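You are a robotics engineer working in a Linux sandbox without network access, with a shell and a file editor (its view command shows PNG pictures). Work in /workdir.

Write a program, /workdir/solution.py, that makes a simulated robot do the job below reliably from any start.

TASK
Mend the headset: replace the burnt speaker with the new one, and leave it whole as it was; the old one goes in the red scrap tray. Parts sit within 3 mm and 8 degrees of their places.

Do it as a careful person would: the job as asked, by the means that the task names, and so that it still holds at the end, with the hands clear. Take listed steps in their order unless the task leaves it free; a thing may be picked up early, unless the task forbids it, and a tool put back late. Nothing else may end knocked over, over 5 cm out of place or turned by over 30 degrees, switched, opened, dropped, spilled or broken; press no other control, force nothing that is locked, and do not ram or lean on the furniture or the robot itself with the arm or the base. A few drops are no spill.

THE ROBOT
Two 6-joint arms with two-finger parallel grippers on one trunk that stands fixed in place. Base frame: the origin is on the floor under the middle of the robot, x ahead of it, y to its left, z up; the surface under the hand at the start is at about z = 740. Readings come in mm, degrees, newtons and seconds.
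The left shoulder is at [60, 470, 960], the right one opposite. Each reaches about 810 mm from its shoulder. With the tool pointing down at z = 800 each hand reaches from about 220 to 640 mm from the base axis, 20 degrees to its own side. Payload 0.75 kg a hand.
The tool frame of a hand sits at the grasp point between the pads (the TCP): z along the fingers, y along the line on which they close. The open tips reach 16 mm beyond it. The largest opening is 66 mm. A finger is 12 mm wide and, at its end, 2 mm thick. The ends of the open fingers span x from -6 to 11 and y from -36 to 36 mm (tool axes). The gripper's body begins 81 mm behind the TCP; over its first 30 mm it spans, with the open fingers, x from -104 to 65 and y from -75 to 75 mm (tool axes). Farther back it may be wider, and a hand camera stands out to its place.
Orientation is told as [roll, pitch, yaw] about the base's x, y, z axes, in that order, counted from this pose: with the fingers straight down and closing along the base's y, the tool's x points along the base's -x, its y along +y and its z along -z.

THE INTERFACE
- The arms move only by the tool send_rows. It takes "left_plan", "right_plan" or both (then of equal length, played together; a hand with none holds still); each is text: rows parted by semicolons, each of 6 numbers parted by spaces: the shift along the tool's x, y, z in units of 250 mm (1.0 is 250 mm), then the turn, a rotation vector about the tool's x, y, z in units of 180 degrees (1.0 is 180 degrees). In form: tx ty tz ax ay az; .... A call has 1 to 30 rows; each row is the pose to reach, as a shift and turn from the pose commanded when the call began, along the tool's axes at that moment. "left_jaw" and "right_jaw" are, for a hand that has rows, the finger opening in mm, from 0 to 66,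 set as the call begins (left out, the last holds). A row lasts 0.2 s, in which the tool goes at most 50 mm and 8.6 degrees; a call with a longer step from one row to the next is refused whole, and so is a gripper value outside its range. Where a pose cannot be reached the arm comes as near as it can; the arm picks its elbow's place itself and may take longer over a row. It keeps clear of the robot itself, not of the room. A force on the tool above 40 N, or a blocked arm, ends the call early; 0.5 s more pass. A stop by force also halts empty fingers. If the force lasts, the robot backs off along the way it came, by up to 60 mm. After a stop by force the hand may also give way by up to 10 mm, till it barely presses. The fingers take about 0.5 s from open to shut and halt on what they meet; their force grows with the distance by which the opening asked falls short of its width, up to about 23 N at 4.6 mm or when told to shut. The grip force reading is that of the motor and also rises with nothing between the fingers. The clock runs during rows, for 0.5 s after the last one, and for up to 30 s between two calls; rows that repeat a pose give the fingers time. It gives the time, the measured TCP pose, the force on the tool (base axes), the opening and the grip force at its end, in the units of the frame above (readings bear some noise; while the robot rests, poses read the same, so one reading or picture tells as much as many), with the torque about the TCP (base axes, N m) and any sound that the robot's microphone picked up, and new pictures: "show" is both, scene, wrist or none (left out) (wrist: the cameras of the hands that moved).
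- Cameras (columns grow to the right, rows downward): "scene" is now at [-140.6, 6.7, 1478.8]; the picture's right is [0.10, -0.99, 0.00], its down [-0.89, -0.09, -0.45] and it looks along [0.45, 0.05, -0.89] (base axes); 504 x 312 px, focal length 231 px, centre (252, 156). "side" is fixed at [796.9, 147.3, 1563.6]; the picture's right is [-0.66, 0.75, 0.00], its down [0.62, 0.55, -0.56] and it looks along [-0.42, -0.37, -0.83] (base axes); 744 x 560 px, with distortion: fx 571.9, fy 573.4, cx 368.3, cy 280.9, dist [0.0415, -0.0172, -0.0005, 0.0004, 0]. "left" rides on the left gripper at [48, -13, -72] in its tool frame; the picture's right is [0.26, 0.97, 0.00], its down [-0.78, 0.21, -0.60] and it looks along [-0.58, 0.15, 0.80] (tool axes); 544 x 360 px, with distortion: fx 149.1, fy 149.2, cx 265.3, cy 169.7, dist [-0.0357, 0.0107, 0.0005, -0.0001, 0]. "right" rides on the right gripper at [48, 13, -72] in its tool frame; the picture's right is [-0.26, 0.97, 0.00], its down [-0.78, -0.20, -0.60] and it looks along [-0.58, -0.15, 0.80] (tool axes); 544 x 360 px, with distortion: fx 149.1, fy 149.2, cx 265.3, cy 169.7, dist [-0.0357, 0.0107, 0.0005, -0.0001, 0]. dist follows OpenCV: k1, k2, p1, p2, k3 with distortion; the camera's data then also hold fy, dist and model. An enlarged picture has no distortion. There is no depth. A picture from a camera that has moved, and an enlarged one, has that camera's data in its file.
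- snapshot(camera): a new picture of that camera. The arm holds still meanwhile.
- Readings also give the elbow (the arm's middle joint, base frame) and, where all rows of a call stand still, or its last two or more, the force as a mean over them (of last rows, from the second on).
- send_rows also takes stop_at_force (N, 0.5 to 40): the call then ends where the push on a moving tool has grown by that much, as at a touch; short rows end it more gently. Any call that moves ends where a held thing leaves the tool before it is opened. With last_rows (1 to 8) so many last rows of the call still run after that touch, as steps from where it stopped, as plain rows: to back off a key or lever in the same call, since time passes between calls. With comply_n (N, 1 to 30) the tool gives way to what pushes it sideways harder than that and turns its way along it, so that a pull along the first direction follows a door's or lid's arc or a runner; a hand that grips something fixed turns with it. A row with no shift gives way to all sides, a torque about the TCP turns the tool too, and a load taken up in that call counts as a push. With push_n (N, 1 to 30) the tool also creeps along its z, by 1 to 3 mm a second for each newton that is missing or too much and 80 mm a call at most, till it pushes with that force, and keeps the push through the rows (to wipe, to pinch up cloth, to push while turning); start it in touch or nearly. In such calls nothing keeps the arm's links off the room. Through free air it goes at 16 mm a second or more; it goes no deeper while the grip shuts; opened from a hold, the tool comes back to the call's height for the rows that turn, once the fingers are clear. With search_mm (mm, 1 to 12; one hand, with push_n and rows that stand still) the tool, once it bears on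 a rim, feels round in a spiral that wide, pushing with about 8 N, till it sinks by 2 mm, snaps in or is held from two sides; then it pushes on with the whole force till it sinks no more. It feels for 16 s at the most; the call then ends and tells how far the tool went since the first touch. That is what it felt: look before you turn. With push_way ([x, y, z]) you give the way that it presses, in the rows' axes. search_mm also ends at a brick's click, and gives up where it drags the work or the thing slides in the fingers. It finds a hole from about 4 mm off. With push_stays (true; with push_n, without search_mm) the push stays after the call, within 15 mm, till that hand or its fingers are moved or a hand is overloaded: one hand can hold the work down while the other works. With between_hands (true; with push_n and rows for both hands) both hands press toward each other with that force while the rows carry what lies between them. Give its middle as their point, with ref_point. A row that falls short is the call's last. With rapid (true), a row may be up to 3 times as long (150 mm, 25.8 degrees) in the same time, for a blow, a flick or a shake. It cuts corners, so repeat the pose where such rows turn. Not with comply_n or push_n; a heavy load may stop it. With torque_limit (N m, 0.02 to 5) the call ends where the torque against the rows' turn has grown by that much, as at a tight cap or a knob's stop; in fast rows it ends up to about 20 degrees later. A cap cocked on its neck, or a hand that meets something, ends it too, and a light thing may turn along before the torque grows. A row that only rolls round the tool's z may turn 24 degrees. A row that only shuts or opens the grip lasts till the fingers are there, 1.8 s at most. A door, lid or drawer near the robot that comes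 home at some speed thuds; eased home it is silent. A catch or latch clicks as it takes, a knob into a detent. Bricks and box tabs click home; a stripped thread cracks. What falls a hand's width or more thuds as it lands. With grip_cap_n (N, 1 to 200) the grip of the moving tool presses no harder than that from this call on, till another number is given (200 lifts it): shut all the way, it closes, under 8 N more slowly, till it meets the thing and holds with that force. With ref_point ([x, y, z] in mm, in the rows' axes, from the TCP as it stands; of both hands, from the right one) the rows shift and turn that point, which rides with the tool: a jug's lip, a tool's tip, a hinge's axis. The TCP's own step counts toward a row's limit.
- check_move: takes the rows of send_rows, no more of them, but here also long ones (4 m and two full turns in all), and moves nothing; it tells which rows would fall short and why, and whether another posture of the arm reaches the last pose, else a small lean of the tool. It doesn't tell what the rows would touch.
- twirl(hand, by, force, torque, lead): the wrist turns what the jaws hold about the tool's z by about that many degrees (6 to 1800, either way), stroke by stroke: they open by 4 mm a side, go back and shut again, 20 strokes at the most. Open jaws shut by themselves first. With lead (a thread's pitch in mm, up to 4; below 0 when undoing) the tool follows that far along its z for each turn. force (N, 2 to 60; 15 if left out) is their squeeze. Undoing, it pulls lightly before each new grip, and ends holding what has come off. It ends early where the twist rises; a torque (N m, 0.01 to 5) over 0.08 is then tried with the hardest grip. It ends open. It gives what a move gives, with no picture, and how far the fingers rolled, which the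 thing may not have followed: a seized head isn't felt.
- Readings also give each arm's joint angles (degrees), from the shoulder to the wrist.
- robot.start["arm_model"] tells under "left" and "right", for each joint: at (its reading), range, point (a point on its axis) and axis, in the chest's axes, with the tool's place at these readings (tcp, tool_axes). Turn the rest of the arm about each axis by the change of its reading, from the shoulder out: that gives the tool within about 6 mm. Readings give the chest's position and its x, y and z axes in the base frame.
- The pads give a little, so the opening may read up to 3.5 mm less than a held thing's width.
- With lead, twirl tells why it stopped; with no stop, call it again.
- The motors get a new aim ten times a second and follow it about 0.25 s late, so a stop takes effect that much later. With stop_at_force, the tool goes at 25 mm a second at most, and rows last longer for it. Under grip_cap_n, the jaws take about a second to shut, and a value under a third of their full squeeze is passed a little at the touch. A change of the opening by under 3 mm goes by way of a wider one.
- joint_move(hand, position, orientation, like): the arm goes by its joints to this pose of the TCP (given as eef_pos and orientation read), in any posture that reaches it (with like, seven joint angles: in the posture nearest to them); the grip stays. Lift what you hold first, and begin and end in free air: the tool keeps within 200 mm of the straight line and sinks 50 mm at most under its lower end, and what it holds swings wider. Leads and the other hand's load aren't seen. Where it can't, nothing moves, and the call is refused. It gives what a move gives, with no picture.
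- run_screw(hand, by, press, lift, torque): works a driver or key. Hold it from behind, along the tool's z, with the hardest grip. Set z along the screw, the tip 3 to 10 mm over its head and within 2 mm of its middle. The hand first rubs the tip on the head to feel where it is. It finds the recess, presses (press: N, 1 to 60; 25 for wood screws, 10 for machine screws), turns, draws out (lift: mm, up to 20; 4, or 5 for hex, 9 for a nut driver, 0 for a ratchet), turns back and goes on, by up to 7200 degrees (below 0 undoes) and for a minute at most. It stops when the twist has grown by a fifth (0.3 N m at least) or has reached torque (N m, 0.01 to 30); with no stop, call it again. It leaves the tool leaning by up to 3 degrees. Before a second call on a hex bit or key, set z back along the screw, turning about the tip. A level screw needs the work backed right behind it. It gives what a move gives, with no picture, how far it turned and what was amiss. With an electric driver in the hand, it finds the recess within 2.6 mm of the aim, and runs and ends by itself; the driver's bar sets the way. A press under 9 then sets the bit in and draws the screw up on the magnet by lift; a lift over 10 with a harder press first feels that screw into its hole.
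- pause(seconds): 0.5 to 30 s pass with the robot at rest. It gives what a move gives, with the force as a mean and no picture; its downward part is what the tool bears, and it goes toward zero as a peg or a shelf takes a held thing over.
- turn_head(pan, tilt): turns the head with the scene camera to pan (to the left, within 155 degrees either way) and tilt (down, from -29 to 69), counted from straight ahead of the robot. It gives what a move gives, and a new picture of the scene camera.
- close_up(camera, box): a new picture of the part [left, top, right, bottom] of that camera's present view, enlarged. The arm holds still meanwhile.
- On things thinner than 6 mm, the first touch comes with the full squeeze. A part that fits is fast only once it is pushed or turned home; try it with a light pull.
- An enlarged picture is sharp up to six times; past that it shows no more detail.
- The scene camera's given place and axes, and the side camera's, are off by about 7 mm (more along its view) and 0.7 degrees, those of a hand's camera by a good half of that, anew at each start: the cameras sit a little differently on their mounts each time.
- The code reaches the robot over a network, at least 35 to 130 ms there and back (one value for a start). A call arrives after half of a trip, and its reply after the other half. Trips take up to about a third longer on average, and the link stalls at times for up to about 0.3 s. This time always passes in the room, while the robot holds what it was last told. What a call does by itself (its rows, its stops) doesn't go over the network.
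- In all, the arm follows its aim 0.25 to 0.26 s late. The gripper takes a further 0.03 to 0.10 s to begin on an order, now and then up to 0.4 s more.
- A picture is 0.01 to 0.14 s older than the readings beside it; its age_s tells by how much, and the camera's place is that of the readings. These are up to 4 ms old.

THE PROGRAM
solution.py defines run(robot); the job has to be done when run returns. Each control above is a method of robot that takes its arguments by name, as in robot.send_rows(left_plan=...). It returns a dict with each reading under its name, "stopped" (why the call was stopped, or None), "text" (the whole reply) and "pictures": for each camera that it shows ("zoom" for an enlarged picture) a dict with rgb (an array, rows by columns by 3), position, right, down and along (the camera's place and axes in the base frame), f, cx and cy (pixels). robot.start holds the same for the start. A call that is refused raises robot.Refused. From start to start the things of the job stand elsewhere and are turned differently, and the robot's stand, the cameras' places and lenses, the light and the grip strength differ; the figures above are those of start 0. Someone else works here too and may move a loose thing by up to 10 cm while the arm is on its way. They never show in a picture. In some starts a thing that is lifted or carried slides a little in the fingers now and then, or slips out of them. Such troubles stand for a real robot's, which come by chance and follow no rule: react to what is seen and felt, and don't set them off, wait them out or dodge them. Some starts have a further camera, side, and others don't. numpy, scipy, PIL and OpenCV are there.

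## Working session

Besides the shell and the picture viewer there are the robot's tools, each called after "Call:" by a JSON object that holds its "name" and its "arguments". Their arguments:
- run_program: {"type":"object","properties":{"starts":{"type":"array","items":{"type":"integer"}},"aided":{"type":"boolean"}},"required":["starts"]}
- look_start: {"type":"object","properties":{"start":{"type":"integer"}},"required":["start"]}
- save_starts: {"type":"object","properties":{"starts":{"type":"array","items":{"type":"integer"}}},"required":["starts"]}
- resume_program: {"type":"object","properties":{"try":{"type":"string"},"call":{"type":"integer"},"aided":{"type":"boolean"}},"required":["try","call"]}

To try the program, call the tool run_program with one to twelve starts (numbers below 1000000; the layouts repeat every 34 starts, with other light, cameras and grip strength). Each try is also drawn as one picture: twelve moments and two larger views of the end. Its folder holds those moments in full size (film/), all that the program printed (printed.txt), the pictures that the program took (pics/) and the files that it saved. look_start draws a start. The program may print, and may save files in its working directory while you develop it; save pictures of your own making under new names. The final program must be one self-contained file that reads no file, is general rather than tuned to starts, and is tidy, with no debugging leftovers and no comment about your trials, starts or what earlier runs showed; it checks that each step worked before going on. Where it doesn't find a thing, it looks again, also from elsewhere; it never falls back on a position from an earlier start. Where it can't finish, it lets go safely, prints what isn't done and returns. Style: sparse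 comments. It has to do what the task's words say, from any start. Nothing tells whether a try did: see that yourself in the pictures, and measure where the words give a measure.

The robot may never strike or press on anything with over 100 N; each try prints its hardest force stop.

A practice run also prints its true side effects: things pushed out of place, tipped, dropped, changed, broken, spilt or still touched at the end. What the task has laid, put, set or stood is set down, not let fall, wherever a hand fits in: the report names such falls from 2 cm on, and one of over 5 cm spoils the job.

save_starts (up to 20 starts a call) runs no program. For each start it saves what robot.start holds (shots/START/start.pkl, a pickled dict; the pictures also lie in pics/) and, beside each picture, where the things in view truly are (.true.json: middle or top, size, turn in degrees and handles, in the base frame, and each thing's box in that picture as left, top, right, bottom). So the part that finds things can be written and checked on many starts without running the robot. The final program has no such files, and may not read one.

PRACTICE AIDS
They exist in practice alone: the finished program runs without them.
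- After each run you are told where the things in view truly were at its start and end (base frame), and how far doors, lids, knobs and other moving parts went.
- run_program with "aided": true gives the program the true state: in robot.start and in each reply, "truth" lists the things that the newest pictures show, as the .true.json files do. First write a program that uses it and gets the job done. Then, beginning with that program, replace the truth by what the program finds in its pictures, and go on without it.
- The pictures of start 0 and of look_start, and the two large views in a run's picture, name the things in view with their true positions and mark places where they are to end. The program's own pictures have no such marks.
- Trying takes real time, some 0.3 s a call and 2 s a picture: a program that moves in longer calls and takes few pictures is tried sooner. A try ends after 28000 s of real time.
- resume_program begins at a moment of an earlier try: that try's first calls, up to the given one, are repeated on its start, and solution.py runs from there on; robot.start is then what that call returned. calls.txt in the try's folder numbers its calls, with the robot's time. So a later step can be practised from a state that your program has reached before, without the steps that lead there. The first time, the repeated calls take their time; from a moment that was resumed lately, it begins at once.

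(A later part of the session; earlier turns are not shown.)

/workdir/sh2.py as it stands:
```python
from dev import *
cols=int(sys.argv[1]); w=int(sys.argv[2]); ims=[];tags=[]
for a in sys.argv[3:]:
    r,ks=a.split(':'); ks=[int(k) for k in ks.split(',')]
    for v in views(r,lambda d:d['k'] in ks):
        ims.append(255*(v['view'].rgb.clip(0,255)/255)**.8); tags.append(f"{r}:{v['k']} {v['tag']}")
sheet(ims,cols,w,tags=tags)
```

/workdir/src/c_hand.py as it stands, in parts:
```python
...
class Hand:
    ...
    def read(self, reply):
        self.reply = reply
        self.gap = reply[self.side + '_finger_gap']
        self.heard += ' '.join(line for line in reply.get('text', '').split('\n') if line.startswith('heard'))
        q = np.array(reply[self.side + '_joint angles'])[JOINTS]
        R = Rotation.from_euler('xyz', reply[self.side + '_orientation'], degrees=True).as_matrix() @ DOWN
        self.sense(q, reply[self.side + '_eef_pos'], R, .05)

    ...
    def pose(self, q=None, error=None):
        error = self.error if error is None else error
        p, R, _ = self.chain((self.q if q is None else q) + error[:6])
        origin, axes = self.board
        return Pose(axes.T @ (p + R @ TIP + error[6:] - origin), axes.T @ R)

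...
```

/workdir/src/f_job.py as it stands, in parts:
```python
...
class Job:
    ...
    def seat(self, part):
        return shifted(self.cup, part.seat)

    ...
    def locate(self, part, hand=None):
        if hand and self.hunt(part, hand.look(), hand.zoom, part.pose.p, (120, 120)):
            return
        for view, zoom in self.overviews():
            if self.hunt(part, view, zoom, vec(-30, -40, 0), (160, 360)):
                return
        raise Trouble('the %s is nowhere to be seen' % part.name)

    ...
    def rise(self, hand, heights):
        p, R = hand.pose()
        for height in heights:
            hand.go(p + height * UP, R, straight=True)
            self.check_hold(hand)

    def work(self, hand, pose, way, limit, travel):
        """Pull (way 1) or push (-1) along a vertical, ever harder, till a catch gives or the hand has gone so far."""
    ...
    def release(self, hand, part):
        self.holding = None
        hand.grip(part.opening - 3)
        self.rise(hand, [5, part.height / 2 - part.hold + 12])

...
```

```bash
cd /workdir; cat src/f_job.py
```

```text
# ---------------------------------------------------------------- the job

class Lost(Exception):
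    """The part is not in the fingers, or not where it was thought to be."""


class Job:
    def __init__(self, robot):
        self.robot = robot
        self.hands = [Hand(robot, side) for side in ('left', 'right')]
        self.cup, self.rack = Pose(UP * CUP_Z, np.eye(3)), Pose(RACK, np.eye(3))
        self.pad = Part('ear pad', PAD, 44, 26, 13 * UP, 16, 32, 5, snaps=True, tone=-1)
        self.screen = Part('dust screen', SCREEN, 27.5, 7, 10 * UP, 55, 66, -1.8, snaps=True)
        self.pins = [Part('pin', PIN, 4.5, 19, c + 2.5 * UP, 9, 18, 3.7, snaps=True, spins=True) for c in CORNERS]
        self.plate = Part('plate', PLATE, 39, 12, 6 * UP, 51, 62, 0)
        self.gasket = Part('gasket', GASKET, 23, 7, 7 * UP, 46, 57, -1.5)
        self.old = Part('burnt speaker', SPEAKER, 20, 14, UP, 40, 51, 1.2, spins=True, tone=-1)
        self.new = Part('new speaker', SPEAKER, 20, 14, UP, 40, 51, 1.2, spins=True, tone=1)
        self.new.where = 'unknown'
        self.parts = [self.pad, self.screen, *self.pins, self.plate, self.gasket, self.old, self.new]
        self.head = self.tray = self.holding = None
        self.slots = {}

    # ------------------------------------------------------------ what is where

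    def seat(self, part):
        return shifted(self.cup, part.seat)

    def slot(self, pin):
        return shifted(self.rack, RACK_HOLES[self.slots[pin]] - .3 * UP)

    def blocks(self, but=None):
        blocks = [(*self.cup.p[:2], 41.5, self.cup.p[2])]
        if self.tray is not None:
            blocks += [(*(self.tray + 50 * u)[:2], 9, self.tray[2] + 16) for u in SPOKES[::3]]
        for part in self.parts:
            if part is self.plate and part is not but:
                x, y, _, top = part.block()
                blocks += [(x, y, 25.5, top), (x, y, 39, top - 9.5)]
            elif part is not but and part.where != 'unknown':
                blocks.append(part.block())
        return np.r_[HEADSET, blocks]

    def set_cup(self, pose):
        self.cup = pose
        for part in self.parts:
            if part.where == 'cup':
                part.pose = self.seat(part)

    def see_cup(self, view, front=(), doubt=(1.5, 1.5, 1.5, 1, 1, 1.5)):
        """Measure the cup by its face, or by the plate on it."""
        front = list(front)
        for part in self.parts:
            if part.where == 'cup' and part is not self.plate:
                front.append((part.shape[:2] if part in self.pins else part.shape, part.pose))
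            elif part.where == 'cup':
                pose, share = fit(PLATE, view, part.pose, doubt, front)
                pose = shifted(pose, -part.seat)
                break
        else:
            pose, share = fit(CUP, view, self.cup, doubt, front)
        if share > .5:
            self.set_cup(pose)
        return share > .5

    def see_rack(self, view, front=()):
        pins = [pin for pin in self.pins if pin.where == 'rack']
        front = list(front) + [(PIN[:2], pin.pose) for pin in pins]
        pose, share = fit(RACK_TOP, view, self.rack, (1.5, 1.5, 1.5, .7, .7, .7), front)
        if share > .5:
            self.rack = pose
            for pin in pins:
                pin.pose = self.slot(pin)
        return share > .5

    def looks_right(self, part, view, pose):
        top = sample(view.rgb, view.project(SPOKES * part.radius * .72 @ pose.R.T + shifted(pose, UP * 6).p))
        return part.tone * (np.median(top[:, 0]) - 125) >= 0

    def identify(self, part, view, near):
        """Fit a loose part whose tilt and turn are not known."""
        yaw = level(near.R)[1]
        guesses = [near] + [Pose(p, R @ rot([0, 0, yaw])) for p, R in resting(near.p, part.height)]
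        doubt = vec(4, 4, 3, 8, 8, .1)
        if part is self.plate:
            guesses = [Pose(p, R @ rot([0, 0, turn])) for p, R in guesses for turn in (0, -60, 60)]
            doubt[5] = 15
        pose, share = max((fit(part.shape, view, guess, doubt) for guess in guesses), key=lambda result: result[1])
        if share > .55 and self.looks_right(part, view, pose):
            part.pose, part.where = pose, 'loose'
            return True
        return False

    def hunt(self, part, view, zoom, middle, half):
        """Search a view for the part, and check the likeliest places in enlarged pictures."""
        found = [result for result in search(part.shape, part.height, view, middle, half)
                 if result[1] > .35 and self.looks_right(part, view, result[0])
                 and norm((result[0].p - OTHER_CUP)[:2]) > 30]
        tried = []
        for pose, _ in sorted(found, key=lambda result: -result[1]):
            if len(tried) < 3 and all(norm(pose.p - p) > 15 for p in tried):
                tried.append(pose.p)
                pose = Pose(pose.p, pose.R @ rot([0, 0, level(part.pose.R)[1]]))
                if self.identify(part, zoom(part.rim(pose, 10)), pose):
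                    return True
        return False

    def head_zoom(self, P):
        view = View(self.robot.close_up(camera='scene', box=self.head.box(P))['pictures']['zoom'], self.head.gain)
        return view.at(self.head.p, self.head_turn @ view.R)

    def overviews(self):
        """Pictures of the whole workplace with a way to enlarge them: from the head, then from the hands."""
        self.withdraw()
        for y in (-200, 110):
            yield self.head_zoom(vec(-25, y, BOARD_Z) + SPOKES * (160, 200, 0)), self.head_zoom
        for hand, y in zip(self.hands[::-1] * 2, (-270, 190, -100, 30)):
            self.travel(hand, self.station(hand, vec(-20, y, 0)))
            yield hand.look(), hand.zoom

    def locate(self, part, hand=None):
        if hand and self.hunt(part, hand.look(), hand.zoom, part.pose.p, (120, 120)):
            return
        for view, zoom in self.overviews():
            if self.hunt(part, view, zoom, vec(-30, -40, 0), (160, 360)):
                return
        raise Trouble('the %s is nowhere to be seen' % part.name)

    def locate_tray(self):
        for view, _ in self.overviews():
            tray, _ = find_tray(view, (0, -40), (200, 400))
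            if tray is not None:
                self.tray = tray
                return
        raise Trouble('the scrap tray is nowhere to be seen')

    def survey(self):
        self.withdraw()
        for pan, tilt in ((0, 60), (0, 50), (15, 55), (-15, 55), (0, 40)):
            view = View(self.robot.turn_head(pan=pan, tilt=tilt)['pictures']['scene'])
            found = find_board(view)
            if found:
                break
        else:
            raise Trouble('the board with the headset is nowhere to be seen')
        board, self.head = found
        self.head_turn = self.head.R @ view.R.T
        for hand in self.hands:
            hand.board = board
        self.locate_tray()
        self.locate(self.new)

    # ------------------------------------------------------------ moving about

    def station(self, hand, P):
        """A pose high over this place."""
        arm = (P - hand.shoulder()) * (1, 1, 0)
        return Pose((hand.shoulder() + unit(arm) * min(norm(arm), 540)) * (1, 1, 0) + 860 * UP, tool(bearing(arm)))

    def withdraw(self, but=None):
        for hand, side in zip(self.hands, (1, -1)):
            if hand.out and hand is not but:
                p, R = hand.pose()
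                if p[2] < 850:
                    hand.go(vec(p[0], p[1], 850), R, straight=True)
                hand.go(*compose(inverse(hand.board), Pose(vec(300, side * 430, 930), tool(-15 * side))))
                hand.out = False

    def enter(self, hand, P):
        """Bring a hand from its rest to the board, and let it learn where it is."""
        self.withdraw(but=hand)
        hand.out = True
        p, R = self.station(hand, P)
        hand.go(p + 20 * UP, R)
        if not hand.known:
            for turn in (0, 20, -20):
                if hand.calibrate():
                    break
                hand.go(p + 20 * UP, rot([0, 0, turn]) @ R)
        for step in (0 * UP, 40 * UP, vec(-60, 0, 20), vec(-60, 0, 80)):
            hand.go(p + step, R)
            hand.look()
            if hand.known:
                return
        raise Trouble('the %s hand does not see the board' % hand.side)

    def check_hold(self, hand):
        part = self.holding
        if part:
            part.pose = compose(hand.pose(), self.held)
            if not part.width - 5 < hand.gap < part.width + 3:
                self.holding = None
                raise Lost

    def travel(self, hand, pose):
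        """Go there over whatever lies between, no higher than need be."""
        if not hand.out:
            self.enter(hand, pose.p)
        start, q = hand.pose(), hand.solve(*pose)
        if q is None:
            raise Trouble('the %s arm cannot reach %s' % (hand.side, pose.p.round()))
        if norm((pose.p - start.p)[:2]) > 8 or norm(rotvec(pose.R @ start.R.T)) > 12:
            count = int(max(norm(pose.p - start.p) / 160, abs(q - hand.q).max() / 70)) + 1
            path = [hand.pose(hand.q + (q - hand.q) * t) for t in np.linspace(0, 1, 6 * count + 1)]
            points = hand_points(hand.gap)
            if self.holding:
                points = np.r_[points, self.holding.rim(self.held)]
            P = np.concatenate([points @ R.T + p * (1, 1, 0) for p, R in path])
            blocks = self.blocks(self.holding)
            near = np.linalg.norm(P[:, None, :2] - blocks[:, :2], axis=-1) < blocks[:, 2] + 10
            z = (np.where(near, blocks[:, 3], BOARD_Z).max(1) - P[:, 2]).max() + 13
            if start.p[2] < z - 3:
                hand.go(vec(*start.p[:2], z), start.R, straight=True)
                self.check_hold(hand)
            for p, R in path[6::6]:
                hand.go(vec(*p[:2], max(z, pose.p[2], min(p[2], z + 25))), R)
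                self.check_hold(hand)
        if norm(hand.pose().p - pose.p) > 2:
            hand.go(*pose)
            self.check_hold(hand)

    def lower(self, hand, pose, step=5):
        """Go down to the pose in short steps; gives the height at which something held the hand up."""
        above = hand.pose().p[2] - pose.p[2]
        for height in np.linspace(above, 0, int(max(above, 0) / step) + 2)[1:]:
            miss = hand.go(pose.p + height * UP, pose.R, force=0)
            if miss[2] > 2.5:
                break
        return height + miss[2]

    def rise(self, hand, heights):
        p, R = hand.pose()
        for height in heights:
            hand.go(p + height * UP, R, straight=True)
            self.check_hold(hand)

    def work(self, hand, pose, way, limit, travel):
        """Pull (way 1) or push (-1) along a vertical, ever harder, till a catch gives or the hand has gone so far."""
        hand.heard, force = '', 1.
        for _ in range(30):
            z = hand.pose().p[2]
            if 'pop' in hand.heard or 'snap' in hand.heard or force > limit or (z - pose.p[2]) * way > travel:
                break
            miss = hand.go(vec(*pose.p[:2], z + 1.8 * way), pose.R, force=-way * force)
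            force = max(0, force - way * miss[2])
            self.check_hold(hand)
        hand.go(vec(*pose.p[:2], hand.pose().p[2]), pose.R, force=0)
        return ('pop' if way > 0 else 'snap') in hand.heard

    # ------------------------------------------------------------ taking and putting

    def plan(self, part, goal):
        blocks = self.blocks(part)
        return choose(self.hands, part, goal, *(efforts(self.hands, part, pose, blocks) for pose in (part.pose, goal)))

    def measure(self, hand, part):
        """Fit the part where it should be, in a close picture."""
        if part in self.pins and part.where in ('cup', 'rack'):
            view = hand.zoom(part.rim(margin=26))
            if not (self.see_cup if part.where == 'cup' else self.see_rack)(view):
                return False
            pose, share = fit(PIN[:2], view, part.pose, (.6, .6, .4, 1, 1, .1))
            part.pose = Pose(pose.p, part.pose.R)
            return share > .4
        view = hand.zoom(part.rim(margin=8 if part.radius > 30 or part.where != 'cup' else 45 - part.radius))
        if part.where != 'cup':
            return self.identify(part, view, part.pose)
        if part is not self.pad and self.see_cup(view, doubt=(2, 2, 2, 1, 1, 3)) and part is self.plate:
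            return True
        pose, share = fit(part.shape, view, part.pose, (2, 2, 2, 1.5, 1.5, .1))
        if part is self.pad and share > .4:
            self.set_cup(Pose(shifted(pose, -part.seat).p, self.cup.R))
        part.pose = Pose(pose.p, part.pose.R)
        return share > .4

    def pick(self, part, goal):
        """Take the part with a grip that suits its goal, and draw it clear; gives the hand and the goal, turned."""
        for _ in range(5):
            grip = self.plan(part, goal)
            if grip.hand is None or grip.cost > 150:
                raise Trouble('no hand gets at the %s' % part.name)
            hand, before = grip.hand, part.pose
            pose = compose(part.pose, inverse(grip.held))
            above = part.block()[3] - pose.p[2] + 10
            self.travel(hand, Pose(pose.p + above * UP, pose.R))
            if abs(hand.gap - part.opening) > 2:
                hand.grip(part.opening)
            hand.look()
            if not self.measure(hand, part):
                raise Lost
            if norm(part.pose.p - before.p) < 7 and norm(rotvec(part.pose.R @ before.R.T)) < 7:
                break
        pose = compose(part.pose, inverse(grip.held))
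        hand.reach(pose.p + (above - 6) * UP, pose.R, .7 if part in self.pins else 1.2)
        if self.lower(hand, pose, 7) > 3:
            self.rise(hand, [above])
            raise Lost
        if part in self.pins and self.measure(hand, part):
            pose = compose(part.pose, inverse(grip.held))
        if norm((hand.pose().p - pose.p) * (1, 1, .6)) > (.6 if part in self.pins else 1.3):
            hand.reach(*pose, .6)
        hand.grip(0, 25 if part in self.pins else 15, 7)
        self.holding, self.held = part, compose(inverse(hand.pose()), part.pose)
        self.check_hold(hand)
        was, part.where = part.where, 'hand'
        if was == 'cup' and part.snaps:
            if not self.work(hand, hand.pose(), 1, 20, 20):
                self.holding, part.where = None, was
                self.release(hand, part)
                raise Lost
            self.rise(hand, [5])
        else:
            self.rise(hand, [4, 9, 15] if was != 'loose' else [8])
        return hand, Pose(goal.p, level(goal.R)[0] @ rot([0, 0, level(before.R)[1] + grip.turn]))

    def release(self, hand, part):
        self.holding = None
        hand.grip(part.opening - 3)
        self.rise(hand, [5, part.height / 2 - part.hold + 12])

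    def see_held(self, hand, view):
        """Measure how the part sits in the fingers."""
        part, local = self.holding, view.within(hand.pose())
        if part in self.pins:
            local.free = np.ones_like(local.free)
        turn = 1.5 if part is self.plate else .1
        fits = [fit(part.shape, local, self.held, doubt)
                for doubt in ((1, .7, 1, 1.5, 2.5, turn), (3, 1, 3, 3, 10, 3 * turn))]
        held, share = fits[fits[1][1] > fits[0][1] + .1]
        if share > .4:
            self.held = held
            part.pose = compose(hand.pose(), held)
        return share > .4

    def aim(self, goal):
        """The pose of the hand that puts the held part on the goal, with no needless turn about its own axis."""
        part = self.holding
        R = goal.R if part is self.plate else swing(part.pose.R[:, 2], goal.R[:, 2]) @ part.pose.R
        return compose(Pose(goal.p, R), inverse(self.held))

    def set_down(self, hand, goal):
        part = self.holding
        self.travel(hand, compose(Pose(goal.p + 12 * UP, goal.R), inverse(self.held)))
        hand.look()
        self.see_held(hand, hand.zoom(part.rim(margin=8)))
        pose = self.aim(goal)
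        self.lower(hand, Pose(pose.p - 2 * UP, pose.R), 7)
        part.pose, part.where = Pose(compose(hand.pose(), self.held).p, goal.R), 'loose'
        self.release(hand, part)
        if not self.measure(hand, part):
            raise Lost

    def line_up(self, hand, goal_of, see, heights, within):
        """Bring the held part over its goal, judging both in one picture each time; gives the pose that seats it."""
        part = self.holding
        for height in heights:
            for attempt in range(4):
                view = hand.zoom(np.r_[part.rim(margin=4), part.rim(goal_of(), max(46 - part.radius, 4) / (
                    2 if part in self.pins else 1))])
                self.see_held(hand, view)
                see(view, [(part.shape, part.pose)])
                pose, now = self.aim(goal_of()), hand.pose()
                if (norm((now.p - pose.p)[:2]) < within and norm(rotvec(now.R @ pose.R.T)) < 2 * within + .5
                        and now.p[2] < pose.p[2] + height + 2):
                    break
                hand.reach(pose.p + height * UP, pose.R, within / 2)
                self.check_hold(hand)
                if height != heights[-1]:
                    break
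        return pose

    def insert(self, hand, goal, where):
        """Put the held part into the cup or the rack."""
        part, is_pin = self.holding, self.holding in self.pins
        goal_of, see = ((lambda: self.slot(part), self.see_rack) if where == 'rack'
                        else (lambda: self.seat(part), self.see_cup))
        clear = {self.pad: 12, self.screen: 6.5, self.plate: 10.5, self.gasket: 4.5, self.new: 6}.get(part, 9.5)
        self.travel(hand, compose(Pose(goal.p + (clear + (16 if is_pin else 10)) * UP, goal.R), inverse(self.held)))
        hand.look()
        for _ in range(4):
            pose = self.line_up(hand, goal_of, see, [clear + 3], .6 if is_pin else 1)
            short = self.lower(hand, Pose(pose.p - .5 * UP, pose.R), 4 if is_pin else 5)
            self.check_hold(hand)
            if short < (clear - 2.5 if part.snaps else 3):
                break
            hand.go(pose.p + (clear + 3) * UP, pose.R, straight=True)
        else:
            raise Trouble('the %s does not go into the %s' % (part.name, where))
        snapped = 'snap' in hand.heard
        if where == 'cup' and part.snaps and not snapped:
            snapped = self.work(hand, pose, -1, 13, 2.5)
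        part.where, part.pose = where, goal_of()
        self.release(hand, part)
        return snapped

    def press(self, hand, part):
        """Press a part home with the fingertips."""
        R = hand.pose().R
        corner = R @ vec(4.5 * np.sign(-R[2, 0]), 0, 0)
        p = shifted(self.seat(part), UP * part.height / 2).p - corner
        hand.grip({self.pad: 66, self.screen: 30}.get(part, 0))
        self.travel(hand, Pose(p + 16 * UP, R))
        hand.reach(p + 10 * UP, R, .6)
        hand.heard = ''
        self.lower(hand, Pose(p, R), 4)
        snapped = 'snap' in hand.heard or self.work(hand, Pose(p, R), -1, 24, 2.5)
        self.rise(hand, [6, 14])
        hand.grip(part.opening)
        return snapped

    def seated(self, hand, part):
        """Whether a close picture shows the part in its place; if not, it counts as loose."""
        hand.look()
        view, where = hand.zoom(part.rim(margin=26 if part in self.pins else max(46 - part.radius, 8))), part.where
        part.where = 'loose'
        shape = PIN[:2] if part in self.pins else part.shape
        part.pose, share = fit(shape, view, part.pose, (1.5, 1.5, 2.5, 4, 4, 3 if part is self.plate else .1))
        (self.see_rack if where == 'rack' else self.see_cup)(view, [(shape, part.pose)])
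        p, R = compose(inverse(self.slot(part) if where == 'rack' else self.seat(part)), part.pose)
        if (share > .4 and norm(p[:2]) < 2.2 and p[2] < 2.5 and angle_between(R[:, 2], UP) < 3 + 4 * part.snaps
                and (part is not self.plate or abs(wrap(level(R)[1], 90)) < 1.8)):
            part.where = where
        return part.where == where

    # ------------------------------------------------------------ the steps

    def carry(self, part, goal_of, finish):
        """Take a part and finish with it, finding it again wherever it gets lost."""
        for _ in range(6):
            try:
                if finish(*self.pick(part, goal_of())):
                    return
            except Lost:
                hand = next((hand for hand in self.hands if hand.out), None)
                if hand:
                    hand.grip(60)
                    p, R = hand.pose()
                    hand.go(vec(p[0], p[1], max(p[2], 825)), R, straight=True)
                if part.where not in ('cup', 'rack'):
                    self.locate(part, hand)
        raise Trouble('the %s does not stay in the fingers or in its place' % part.name)

    def parking(self, part):
        """A free place on the board that one hand reaches well from where the part is."""
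        spots = grid((BOARD_SIZE / 2 - part.radius - 8) // 10 * 10, (10, 10)) + BOARD_MIDDLE[:2]
        blocks = np.r_[self.blocks(part), [(0, 0, 50, 0), (*LABEL[:2], 25, 0), (*RACK[:2] - (0, 40), 40, 0),
                                           (*RACK[:2] + (0, 40), 40, 0), (*self.tray[:2], 62, 0)]]
        room = (np.linalg.norm(spots[:, None] - blocks[:, :2], axis=-1) - blocks[:, 2]).min(1) - part.radius
        far = [[(np.linalg.norm(P - hand.shoulder()[:2], axis=-1) - 530).clip(0) / 30 for P in (part.pose.p[:2], spots)]
               for hand in self.hands]
        cost = np.min([a ** 2 + b ** 2 for a, b in far], 0) + np.linalg.norm(spots, axis=1) / 60
        best = spots[(cost + ((24 - room).clip(0) / 3) ** 2).argmin()]
        return Pose(vec(*best, BOARD_Z + part.height / 2), rot([0, 0, level(part.pose.R)[1]]))

    def lay_aside(self, part):
        def finish(hand, goal):
            self.set_down(hand, goal)
            return True
        self.carry(part, lambda: self.parking(part), finish)

    def rack_pins(self):
        costs = np.zeros((4, 4))
        for k, pin in enumerate(self.pins):
            blocks = self.blocks(pin)
            here = efforts(self.hands, pin, pin.pose, blocks)
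            for hole in range(4):
                self.slots[pin] = hole
                there = efforts(self.hands, pin, self.slot(pin), blocks)
                costs[k, hole] = (here.min(-1) + there.min(-1)).min()
        order = min(itertools.permutations(range(4)), key=lambda holes: (costs[range(4), holes] ** 2).sum())
        self.slots = dict(zip(self.pins, order))
        for pin in self.pins:
            def finish(hand, goal):
                self.insert(hand, goal, 'rack')
                return self.seated(hand, pin)
            self.carry(pin, lambda: self.slot(pin), finish)

    def scrap(self, part):
        def goal_of():
            return Pose(self.tray + UP * part.height / 2, np.eye(3))

        def finish(hand, goal):
            for _ in range(3):
                self.travel(hand, compose(Pose(goal_of().p + 50 * UP, goal.R), inverse(self.held)))
                tray, _ = find_tray(hand.look(), self.tray[:2], (130, 130))
                if tray is None:
                    raise Trouble('the scrap tray is gone')
                moved_by, self.tray = norm(tray - self.tray), tray
                if moved_by < 12:
                    break
            self.set_down(hand, Pose(goal_of().p, goal.R))
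            return norm((part.pose.p - self.tray)[:2]) < 28
        self.carry(part, goal_of, finish)

    def put_back(self, part):
        def finish(hand, goal):
            hand.heard = ''
            snapped = self.insert(hand, goal, 'cup')
            if part.snaps and not snapped and not self.press(hand, part):
                self.seated(hand, part)
                part.where = 'loose'
                return False
            return self.seated(hand, part) or part.snaps
        self.carry(part, lambda: self.seat(part), finish)

    def steps(self):
        yield 'find the headset, the tray and the new speaker', self.survey
        for part in (self.pad, self.screen):
            yield 'take off the ' + part.name, lambda part=part: self.lay_aside(part)
        yield 'pull the pins', self.rack_pins
        for part in (self.plate, self.gasket):
            yield 'take off the ' + part.name, lambda part=part: self.lay_aside(part)
        yield 'put the burnt speaker in the tray', lambda: self.scrap(self.old)
        for part in (self.new, self.gasket, self.plate, *self.pins, self.screen, self.pad):
            yield 'fit the ' + part.name, lambda part=part: self.put_back(part)

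    def let_go(self):
        hand = next((hand for hand in self.hands if hand.out), None)
        try:
            if self.holding:
                self.rise(hand, [10])
                self.set_down(hand, self.parking(self.holding))
        except (Lost, Trouble):
            hand.grip(60)
        self.withdraw()


def run(robot):
    job = Job(robot)
    steps = list(job.steps())
    try:
        while steps:
            steps[0][1]()
            steps.pop(0)
    except Trouble as trouble:
        print('Stopped: %s. Not done: %s.' % (trouble, '; '.join(name for name, _ in steps)))
    job.let_go()
```

Call:
{"name": "run_program", "arguments": {"starts": [2,5], "aided": true}}

```text
start 2: the program ran to its end; ended at 38 s after 35 calls; force stops 0; side effects: hp pad is still touched; picture: runs/037_start2/film.png
truly, at the start (base frame, mm): new speaker middle [324.0, -85.0, 758.0], turned -99.0 degrees; red dust screen middle [423.0, 20.0, 777.0], turned -90.0 degrees; black ear pad middle [423.0, 20.0, 780.0], turned -90.0 degrees; scrap top [312.0, -232.0, 755.0], turned -158.0 degrees; red scrap tray middle [312.0, -232.0, 760.0], turned -158.0 degrees; black headset middle [482.0, -49.0, 772.0], turned -90.0 degrees; blue project board middle [452.0, 2.0, 765.0], turned -90.0 degrees
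truly, at the end (base frame, mm): new speaker middle [324.0, -85.0, 758.0], turned -99.0 degrees; blue speaker plate middle [423.0, 20.0, 774.0], turned -90.0 degrees; red dust screen middle [423.0, 20.0, 778.0], turned -90.0 degrees; black ear pad middle [361.0, 123.0, 775.0], turned -90.0 degrees; scrap top [312.0, -232.0, 755.0], turned -158.0 degrees; blue project board middle [452.0, 2.0, 765.0], turned -90.0 degrees; black headset middle [482.0, -49.0, 773.0], turned -90.0 degrees; red scrap tray middle [312.0, -232.0, 760.0], turned -158.0 degrees; green t-shirt middle [619.0, -472.0, 773.0]; yellow basket middle [632.0, -466.0, 770.0], turned -90.0 degrees; blue t-shirt middle [619.0, 464.0, 773.0]; cream basket middle [632.0, 470.0, 770.0], turned -90.0 degrees; headset leaflet middle [782.0, -58.0, 873.0], turned -85.0 degrees
~~~~~~^^^^^^^^^^^^
  File "/workdir/devrun.py", line 43, in g
    try: r=f(self,*a,**k)
           ~^^^^^^^^^^^^^
  File "/workdir/src/f_job.py", line 347, in set_down
    self.see_held(hand, hand.zoom(part.rim(margin=8)))
    ~~~~~~~~~~~~~^^^^^^^^^^^^^^^^^^^^^^^^^^^^^^^^^^^^^
  File "/workdir/devrun.py", line 43, in g
    try: r=f(self,*a,**k)
           ~^^^^^^^^^^^^^
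  File "/workdir/src/f_job.py", line 331, in see_held
    held, share = fits[fits[1][1] > fits[0][1] + .1]
                  ~~~~^^^^^^^^^^^^^^^^^^^^^^^^^^^^^^
TypeError: list indices must be integers or slices, not numpy.bool

start 5: the program ran to its end; ended at 46 s after 36 calls; force stops 0; side effects: none; picture: runs/037_start5/film.png
truly, at the start (base frame, mm): new speaker middle [393.0, -309.0, 749.0], turned 56.0 degrees; red dust screen middle [423.0, 20.0, 777.0], turned -90.0 degrees; black ear pad middle [423.0, 20.0, 780.0], turned -90.0 degrees; scrap top [487.0, -238.0, 755.0], turned -90.0 degrees; blue project board middle [452.0, 2.0, 765.0], turned -90.0 degrees; black headset middle [482.0, -49.0, 772.0], turned -90.0 degrees; red scrap tray middle [487.0, -238.0, 760.0], turned -90.0 degrees; headset leaflet middle [734.0, -15.0, 873.0], turned -92.0 degrees
truly, at the end (base frame, mm): new speaker middle [393.0, -310.0, 749.0], turned 56.0 degrees; blue speaker plate middle [423.0, 20.0, 773.0], turned -90.0 degrees; red dust screen middle [423.0, 20.0, 777.0], turned -90.0 degrees; black ear pad middle [423.0, 20.0, 780.0], turned -90.0 degrees; scrap top [487.0, -238.0, 755.0], turned -90.0 degrees; red scrap tray middle [487.0, -238.0, 760.0], turned -90.0 degrees; green t-shirt middle [620.0, -472.0, 773.0]; blue t-shirt middle [619.0, 464.0, 773.0]; yellow basket middle [632.0, -466.0, 770.0], turned -90.0 degrees; cream basket middle [632.0, 470.0, 770.0], turned -90.0 degrees; black headset middle [482.0, -49.0, 772.0], turned -90.0 degrees
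Stopped: no hand gets at the ear pad. Not done: take off the ear pad; take off the dust screen; pull the pins; take off the plate; take off the gasket; put the burnt speaker in the tray; fit the new speaker; fit the gasket; fit the plate; fit the pin; fit the pin; fit the pin; fit the pin; fit the dust screen; fit the ear pad.
```

```bash
cd /workdir; cat runs/037_start2/dev.txt | head -80; echo; cat runs/037_start5/dev.txt | head -90
```

```text
   1.8 l go [300.0 430.0 930.0] miss [1.4 1.1 5.8]  
   3.5 r go [300.0 -430.0 930.0] miss [0.8 -0.4 6.2]  
   4.8 headzoom #0
   4.8   tray [-110.0 -258.0 755.0] 0.95 ['[-111 -252 760]']
   4.8 LOCATE ['new speaker']
   4.8  headzoom #1
   4.8    search [-99 -108 756]0.75 [-95 -109 749]0.72 [-95 -109 753]0.57 [-106 -306 753]0.43
   4.8  headzoom #2
   4.8    fit SPEAKER [-99.1 -108.5 755.3] t[-0.6 -1.3] y0.0 d [0.2 -0.1 -0.4] q0.80
   4.8    fit SPEAKER [-100.3 -108.3 757.0] t[-0.6 -0.8] y-0.0 d [-1.0 0.1 -1.0] q0.80
   4.8    fit SPEAKER [-96.3 -108.9 750.5] t[-2.0 -10.7] y0.3 d [3.0 -0.6 0.5] q0.75
   4.8    fit SPEAKER [-98.5 -108.0 754.9] t[0.1 -33.7] y-0.0 d [0.8 0.4 1.6] q0.51
   4.8 === CARRY ear pad call 6
   4.8  PICK ['ear pad']
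   4.8   plan left cost 0.1 yaw -40 lean 8 turn 0 off [23.1 27.6 5.5] goal [-61.0 102.0 764.0]
  11.9   l go [4.3 48.4 880.0] miss [-3.1 -1.7 -5.5]  
  13.2   grip 66 -> 65.9
  14.8   grip 40 -> 40.0
  16.4   grip 18 -> 18.1
  16.4   calib True [48.6 -12.6 -94.4]
  18.4   l go [4.3 48.4 860.0] miss [0.3 0.3 -0.7]  
  18.4   look #3 (211, 265) jump [-2.3 4.3 2.4]
  20.9   l go [23.1 27.6 806.7] miss [-0.9 0.5 -0.5]  
  21.7   l go [23.1 27.6 803.0] miss [0.5 0.9 -0.7]  
  23.2   grip 32 -> 31.8
  23.2   look #4 (136, 158) jump [0.3 0.5 -0.3]
  23.2   zoom #5 call 20
  23.2     fit PAD [-0.5 -0.9 781.3] t[0.8 -0.4] y-0.0 d [-0.5 -0.9 1.3] q0.54
  23.2   measure True [-0.5 -0.9 781.3] t[0.0 0.0] y0.0 TRUE [0 0 780] t0 y-90.0
  25.1   l go [22.6 26.7 798.3] miss [0.0 -0.1 -0.6]  
  25.9   l go [22.6 26.7 792.2] miss [0.3 -0.3 0.7] f0.0 
  26.7   l go [22.6 26.7 786.7] miss [-0.6 0.4 0.3] f0.0 
  26.7   lowered, short 0.3
  29.4   grip 0 -> 14.7
  29.4   work 1
  30.2    l go [21.6 26.9 787.4] miss [0.1 -0.2 0.9] f-1.0 F[-1 2 -4]
  31.0    l go [21.6 26.9 790.0] miss [0.1 -0.1 -2.2] f-0.1 F[5 -7 -2]
  31.8    !!  heard: pop
  31.8    l go [21.6 26.9 789.6] miss [0.8 -1.0 1.3] f-2.4 F[-1 1 -3]
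  32.5    l go [21.6 26.9 790.9] miss [0.6 -0.5 0.8] f0.0 
  32.5   work -> True
  34.0   l go [22.1 26.4 796.7] miss [0.5 0.1 -2.1]  
  34.0  SET_DOWN
  34.9   l go [22.6 26.5 812.2] miss [0.2 -0.1 -0.2]  
  36.4   l go [-38.9 129.8 812.2] miss [1.1 -1.1 4.6]  
  37.2   l go [-38.9 129.8 780.3] miss [-0.2 0.1 0.8]  
  37.2   look #6 (143, 180) jump [-1.1 0.4 -0.1]
  37.2   zoom #7 call 35
  37.2     fit PAD [-63.2 103.6 776.5] t[1.4 1.4] y0.1 d [1.3 0.3 -0.5] q0.61
  37.2     fit PAD [-63.2 103.7 776.6] t[1.5 1.6] y0.1 d [1.4 0.4 -0.5] q0.61
  37.2   raised TypeError list indices must be integers or slices, not numpy.bool
  37.2  raised TypeError list indices must be integers or slices, not numpy.bool
Traceback (most recent call last):
  File "/workdir/devrun.py", line 97, in main
    try: (body or S.run)(Robot(robot))
         ~~~~~~~~~~~~~~~^^^^^^^^^^^^^^
  File "/workdir/src/f_job.py", line 535, in run
    steps[0][1]()
    ~~~~~~~~~~~^^
  File "/workdir/src/f_job.py", line 511, in <lambda>
    yield 'take off the ' + part.name, lambda part=part: self.lay_aside(part)
                                                         ~~~~~~~~~~~~~~^^^^^^
  File "/workdir/src/f_job.py", line 461, in lay_aside
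    self.carry(part, lambda: self.parking(part), finish)
    ~~~~~~~~~~^^^^^^^^^^^^^^^^^^^^^^^^^^^^^^^^^^^^^^^^^^
  File "/workdir/devrun.py", line 43, in g
    try: r=f(self,*a,**k)
           ~^^^^^^^^^^^^^
  File "/workdir/src/f_job.py", line 433, in carry
    if finish(*self.pick(part, goal_of())):
       ~~~~~~^^^^^^^^^^^^^^^^^^^^^^^^^^^^^
  File "/workdir/src/f_job.py", line 459, in finish
    self.set_down(hand, goal)
    ~~~~~~~~~~~~~^^^^^^^^^^^^
  File "/workdir/devrun.py", line 43, in g
    try: r=f(self,*a,**k)
           ~^^^^^^^^^^^^^
  File "/workdir/src/f_job.py", line 347, in set_down
    self.see_held(hand, hand.zoom(part.rim(margin=8)))
    ~~~~~~~~~~~~~^^^^^^^^^^^^^^^^^^^^^^^^^^^^^^^^^^^^^

   2.1 l go [300.0 430.0 930.0] miss [1.5 0.2 5.9]  
   4.1 r go [300.0 -430.0 930.0] miss [1.5 -0.2 5.7]  
   5.4 headzoom #0
   5.4   tray [66.0 -262.0 755.0] 0.99 ['[64 -258 760]']
   5.4 LOCATE ['new speaker']
   5.4  headzoom #1
   5.4    search [-35 -332 750]0.67 [-32 -334 746]0.53 [91 -305 752]0.52 [-62 -15 758]0.44
   5.4  headzoom #2
   5.4    fit SPEAKER [-34.4 -332.4 749.3] t[16.6 1.3] y-0.2 d [0.2 -0.4 -0.5] q0.68
   5.4    fit SPEAKER [-33.2 -333.6 747.5] t[4.4 2.4] y-0.3 d [1.4 -1.7 0.5] q0.58
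   5.4    fit SPEAKER [-34.5 -332.3 749.4] t[16.6 1.3] y-0.5 d [0.1 -0.3 -0.6] q0.68
   5.4    fit SPEAKER [-36.3 -333.8 753.1] t[35.2 -1.0] y0.1 d [-1.7 -1.9 -0.2] q0.54
   5.4 === CARRY ear pad call 6
   5.4  PICK ['ear pad']
   5.4   plan left cost 0.1 yaw -40 lean 8 turn 0 off [23.1 27.6 5.5] goal [-61.0 102.0 764.0]
  12.7   l go [3.2 48.5 880.0] miss [-2.6 -0.9 -4.8]  
  14.2   grip 66 -> 66.1
  16.0   grip 40 -> 39.8
  17.9   grip 18 -> 18.1
  17.9   calib True [40.2 -11.8 -82.7]
  20.0   l go [3.2 48.5 860.0] miss [0.2 1.0 -0.7]  
  20.0   look #3 (205, 217) jump [9.0 19.3 2.7]
  22.9   l go [23.1 27.6 806.7] miss [-0.7 0.3 -1.4]  
  23.8   l go [23.1 27.6 803.0] miss [0.3 -0.0 -0.5]  
  25.2   grip 32 -> 31.8
  25.2   look #4 (97, 120) jump [-0.5 -0.7 -0.6]
  25.2   zoom #5 call 20
  25.2     fit PAD [-0.6 -1.4 782.3] t[-1.9 -0.4] y-0.0 d [-0.6 -1.4 2.3] q0.63
  25.2   measure True [-0.6 -1.4 782.3] t[0.0 0.0] y0.0 TRUE [0 0 780] t0 y-90.0
  27.4   l go [22.5 26.2 799.3] miss [0.8 0.4 0.3]  
  28.3   l go [22.5 26.2 793.7] miss [0.2 -0.7 0.2] f0.0 
  29.2   l go [22.5 26.2 787.8] miss [0.1 -0.5 0.4] f0.0 
  29.2   lowered, short 0.4
  32.2   grip 0 -> 14.2
  32.2   work 1
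  33.8    !! stopped (left hand): the held thing left the tool; the commanded pose is now the measured one 
  33.8    l go [23.5 25.2 789.9] miss [2.3 -2.1 5.6] f-1.0 F[-0 1 -1]
  33.8    raised Lost 
  33.8   raised Lost 
  35.7  grip 60 -> 60.1
  37.5  l go [25.8 23.1 825.0] miss [0.5 -0.0 -1.2]  
  37.5  LOCATE ['ear pad']
  37.5   look #6 (116, 148) jump [0.1 0.3 0.1]
  37.5     search [-3 2 767]0.49 [9 -21 761]0.48 [130 -104 767]0.44 [131 -106 766]0.43
  37.5   zoom #7 call 30
  37.5     fit PAD [-2.5 1.8 766.0] t[-7.2 0.6] y0.0 d [0.3 -0.1 -1.0] q0.38
  37.5     fit PAD [-2.7 1.9 763.8] t[-2.8 2.8] y0.1 d [0.1 -0.1 -0.2] q0.31
  37.5   zoom #8 call 31
  37.5     fit PAD [10.0 -19.0 763.7] t[6.5 7.7] y-0.1 d [0.8 2.4 2.8] q0.37
  37.5     fit PAD [9.5 -22.6 757.5] t[-1.5 -0.0] y0.1 d [0.3 -1.1 -6.5] q0.29
  37.5   zoom #9 call 32
  37.5     fit PAD [130.1 -102.6 768.6] t[-1.1 4.2] y0.1 d [-0.2 1.2 1.9] q0.26
  37.5     fit PAD [132.0 -103.9 765.1] t[0.5 0.2] y0.1 d [1.7 -0.0 1.1] q0.31
  41.5   l go [26.6 23.0 850.0] miss [0.0 -0.3 -1.1]  
  43.8   l go [-129.4 399.1 930.0] miss [-0.1 -0.7 6.4]  
  43.8   headzoom #10
  43.8     search [-1 -2 764]0.57 [-1 -139 763]0.55 [-1 -139 763]0.55 [-4 -139 770]0.52
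  43.8   headzoom #11
  43.8     fit PAD [-1.1 -2.4 763.8] t[0.1 2.5] y0.1 d [-0.1 0.0 -0.0] q0.55
  43.8     fit PAD [-0.7 -2.4 763.4] t[0.2 2.1] y0.1 d [0.3 0.1 -0.6] q0.56
  43.8  PICK ['ear pad']
  43.8   plan right cost 449.1 yaw 39 lean 34 turn 0 off [23.4 -27.6 6.1] goal [-61.0 102.0 764.0]
  43.8   raised Trouble no hand gets at the ear pad
  43.8  raised Trouble no hand gets at the ear pad
END real 70 s, calls 36
```

```bash
cd /workdir; ls runs/037_start5; sed -n 20,32p runs/037_start5/calls.txt | cut -c1-400
```

```text
calls.txt
dev.txt
film
film.png
pics
printed.txt
solution.py
views.pkl
20 26.4 s close_up
21 27.4 s joint_move
22 28.3 s joint_move
23 29.2 s joint_move
24 32.2 s send_rows
25 33.8 s joint_move
26 35.7 s send_rows
27 36.5 s joint_move
28 37.5 s joint_move
29 37.6 s snapshot
30 39.3 s close_up
31 39.8 s close_up
32 40.2 s close_up
```

```bash
cd /workdir; python3 sh2.py 3 544 runs/037_start5:4,5,6 runs/037_start2:4,5,7; ls runs/037_start5/film runs/037_start5/pics
```

```text
runs/037_start5/film:
00_0s.png
01_5s.png
02_5s.png
03_13s.png
04_18s.png
05_24s.png
06_24s.png
07_29s.png
08_36s.png
09_42s.png
10_42s.png
11_46s.png

runs/037_start5/pics:
000_left.json
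000_left.png
000_right.json
000_right.png
000_scene.json
000_scene.png
000_side.json
000_side.png
003_scene.json
003_scene.png
004_zoom.json
004_zoom.png
005_zoom.json
005_zoom.png
006_zoom.json
006_zoom.png
010_zoom.json
010_zoom.png
012_zoom.json
012_zoom.png
015_zoom.json
015_zoom.png
017_left.json
017_left.png
022_left.json
022_left.png
023_zoom.json
023_zoom.png
034_left.json
034_left.png
035_zoom.json
035_zoom.png
036_zoom.json
036_zoom.png
037_zoom.json
037_zoom.png
041_zoom.json
041_zoom.png
042_zoom.json
042_zoom.png
```

View /workdir/pics/m1.png

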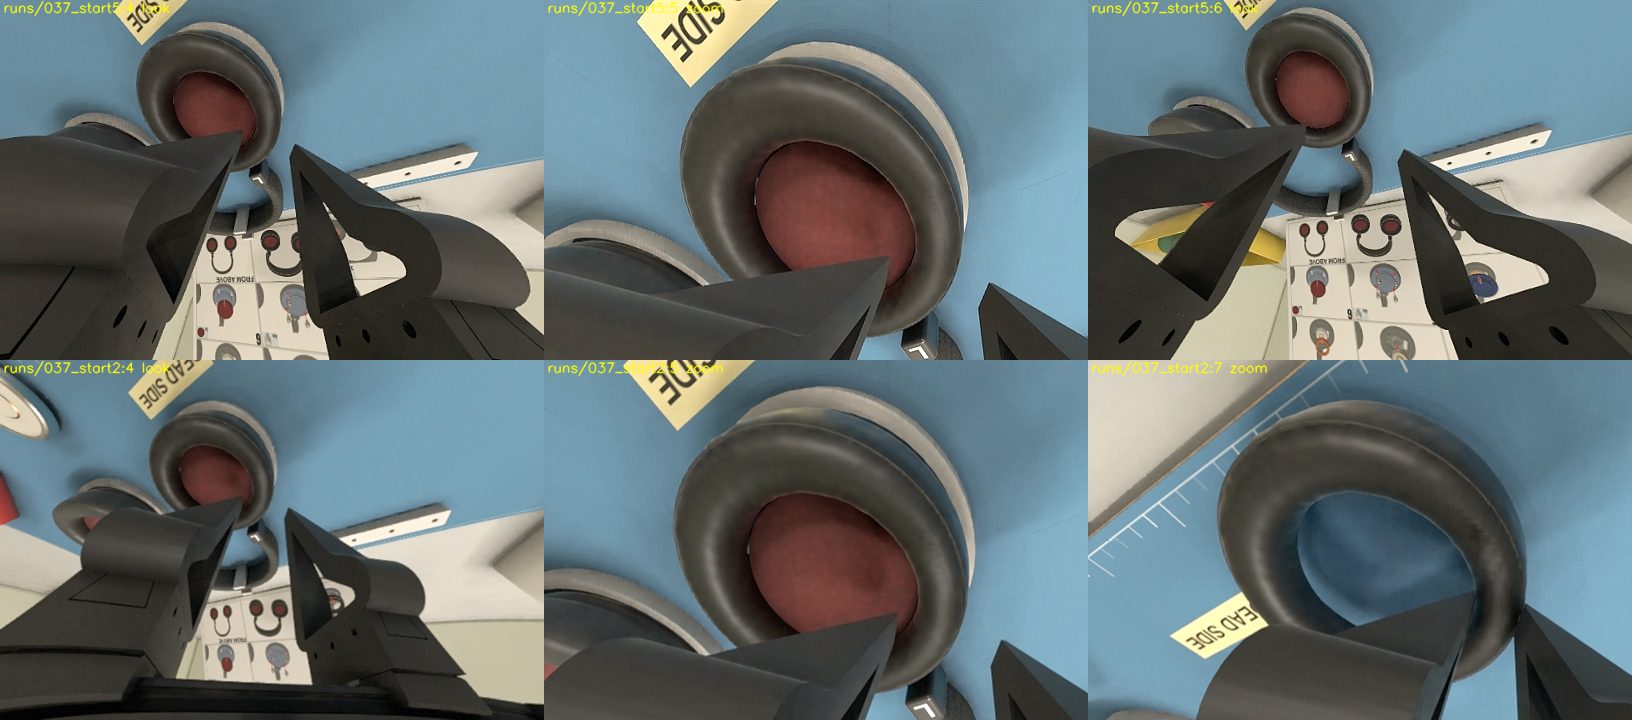

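```bash
cd /workdir; python3 - <<'E'
import re
p='src/f_job.py'; s=open(p).read()
s=s.replace("held, share = fits[fits[1][1] > fits[0][1] + .1]","held, share = fits[1] if fits[1][1] > fits[0][1] + .1 else fits[0]")
s=s.replace("16, 32, 5, snaps=True, tone=-1)","16, 32, 2, snaps=True, tone=-1)")
s=s.replace("""        was, part.where = part.where, 'hand'
        if was == 'cup' and part.snaps:
            if not self.work(hand, hand.pose(), 1, 20, 20):
                self.holding, part.where = None, was
                self.release(hand, part)
                raise Lost
            self.rise(hand, [5])
        else:
            self.rise(hand, [4, 9, 15] if was != 'loose' else [8])
""","""        fast, loose = part.where == 'cup' and part.snaps, part.where == 'loose'
        if fast and not self.work(hand, hand.pose(), 1, 20, 20):
            self.release(hand, part)
            raise Lost
        part.where = 'hand'
        self.rise(hand, [5] if fast else [8] if loose else [4, 9, 15])
""")
s=s.replace("""                if part.where not in ('cup', 'rack'):
                    self.locate(part, hand)
""","""                if part.where == 'cup':
                    part.pose = self.seat(part)
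                elif part.where != 'rack':
                    self.locate(part, hand)
""")
open(p,'w').write(s)
E
```

```text
(no output)
```

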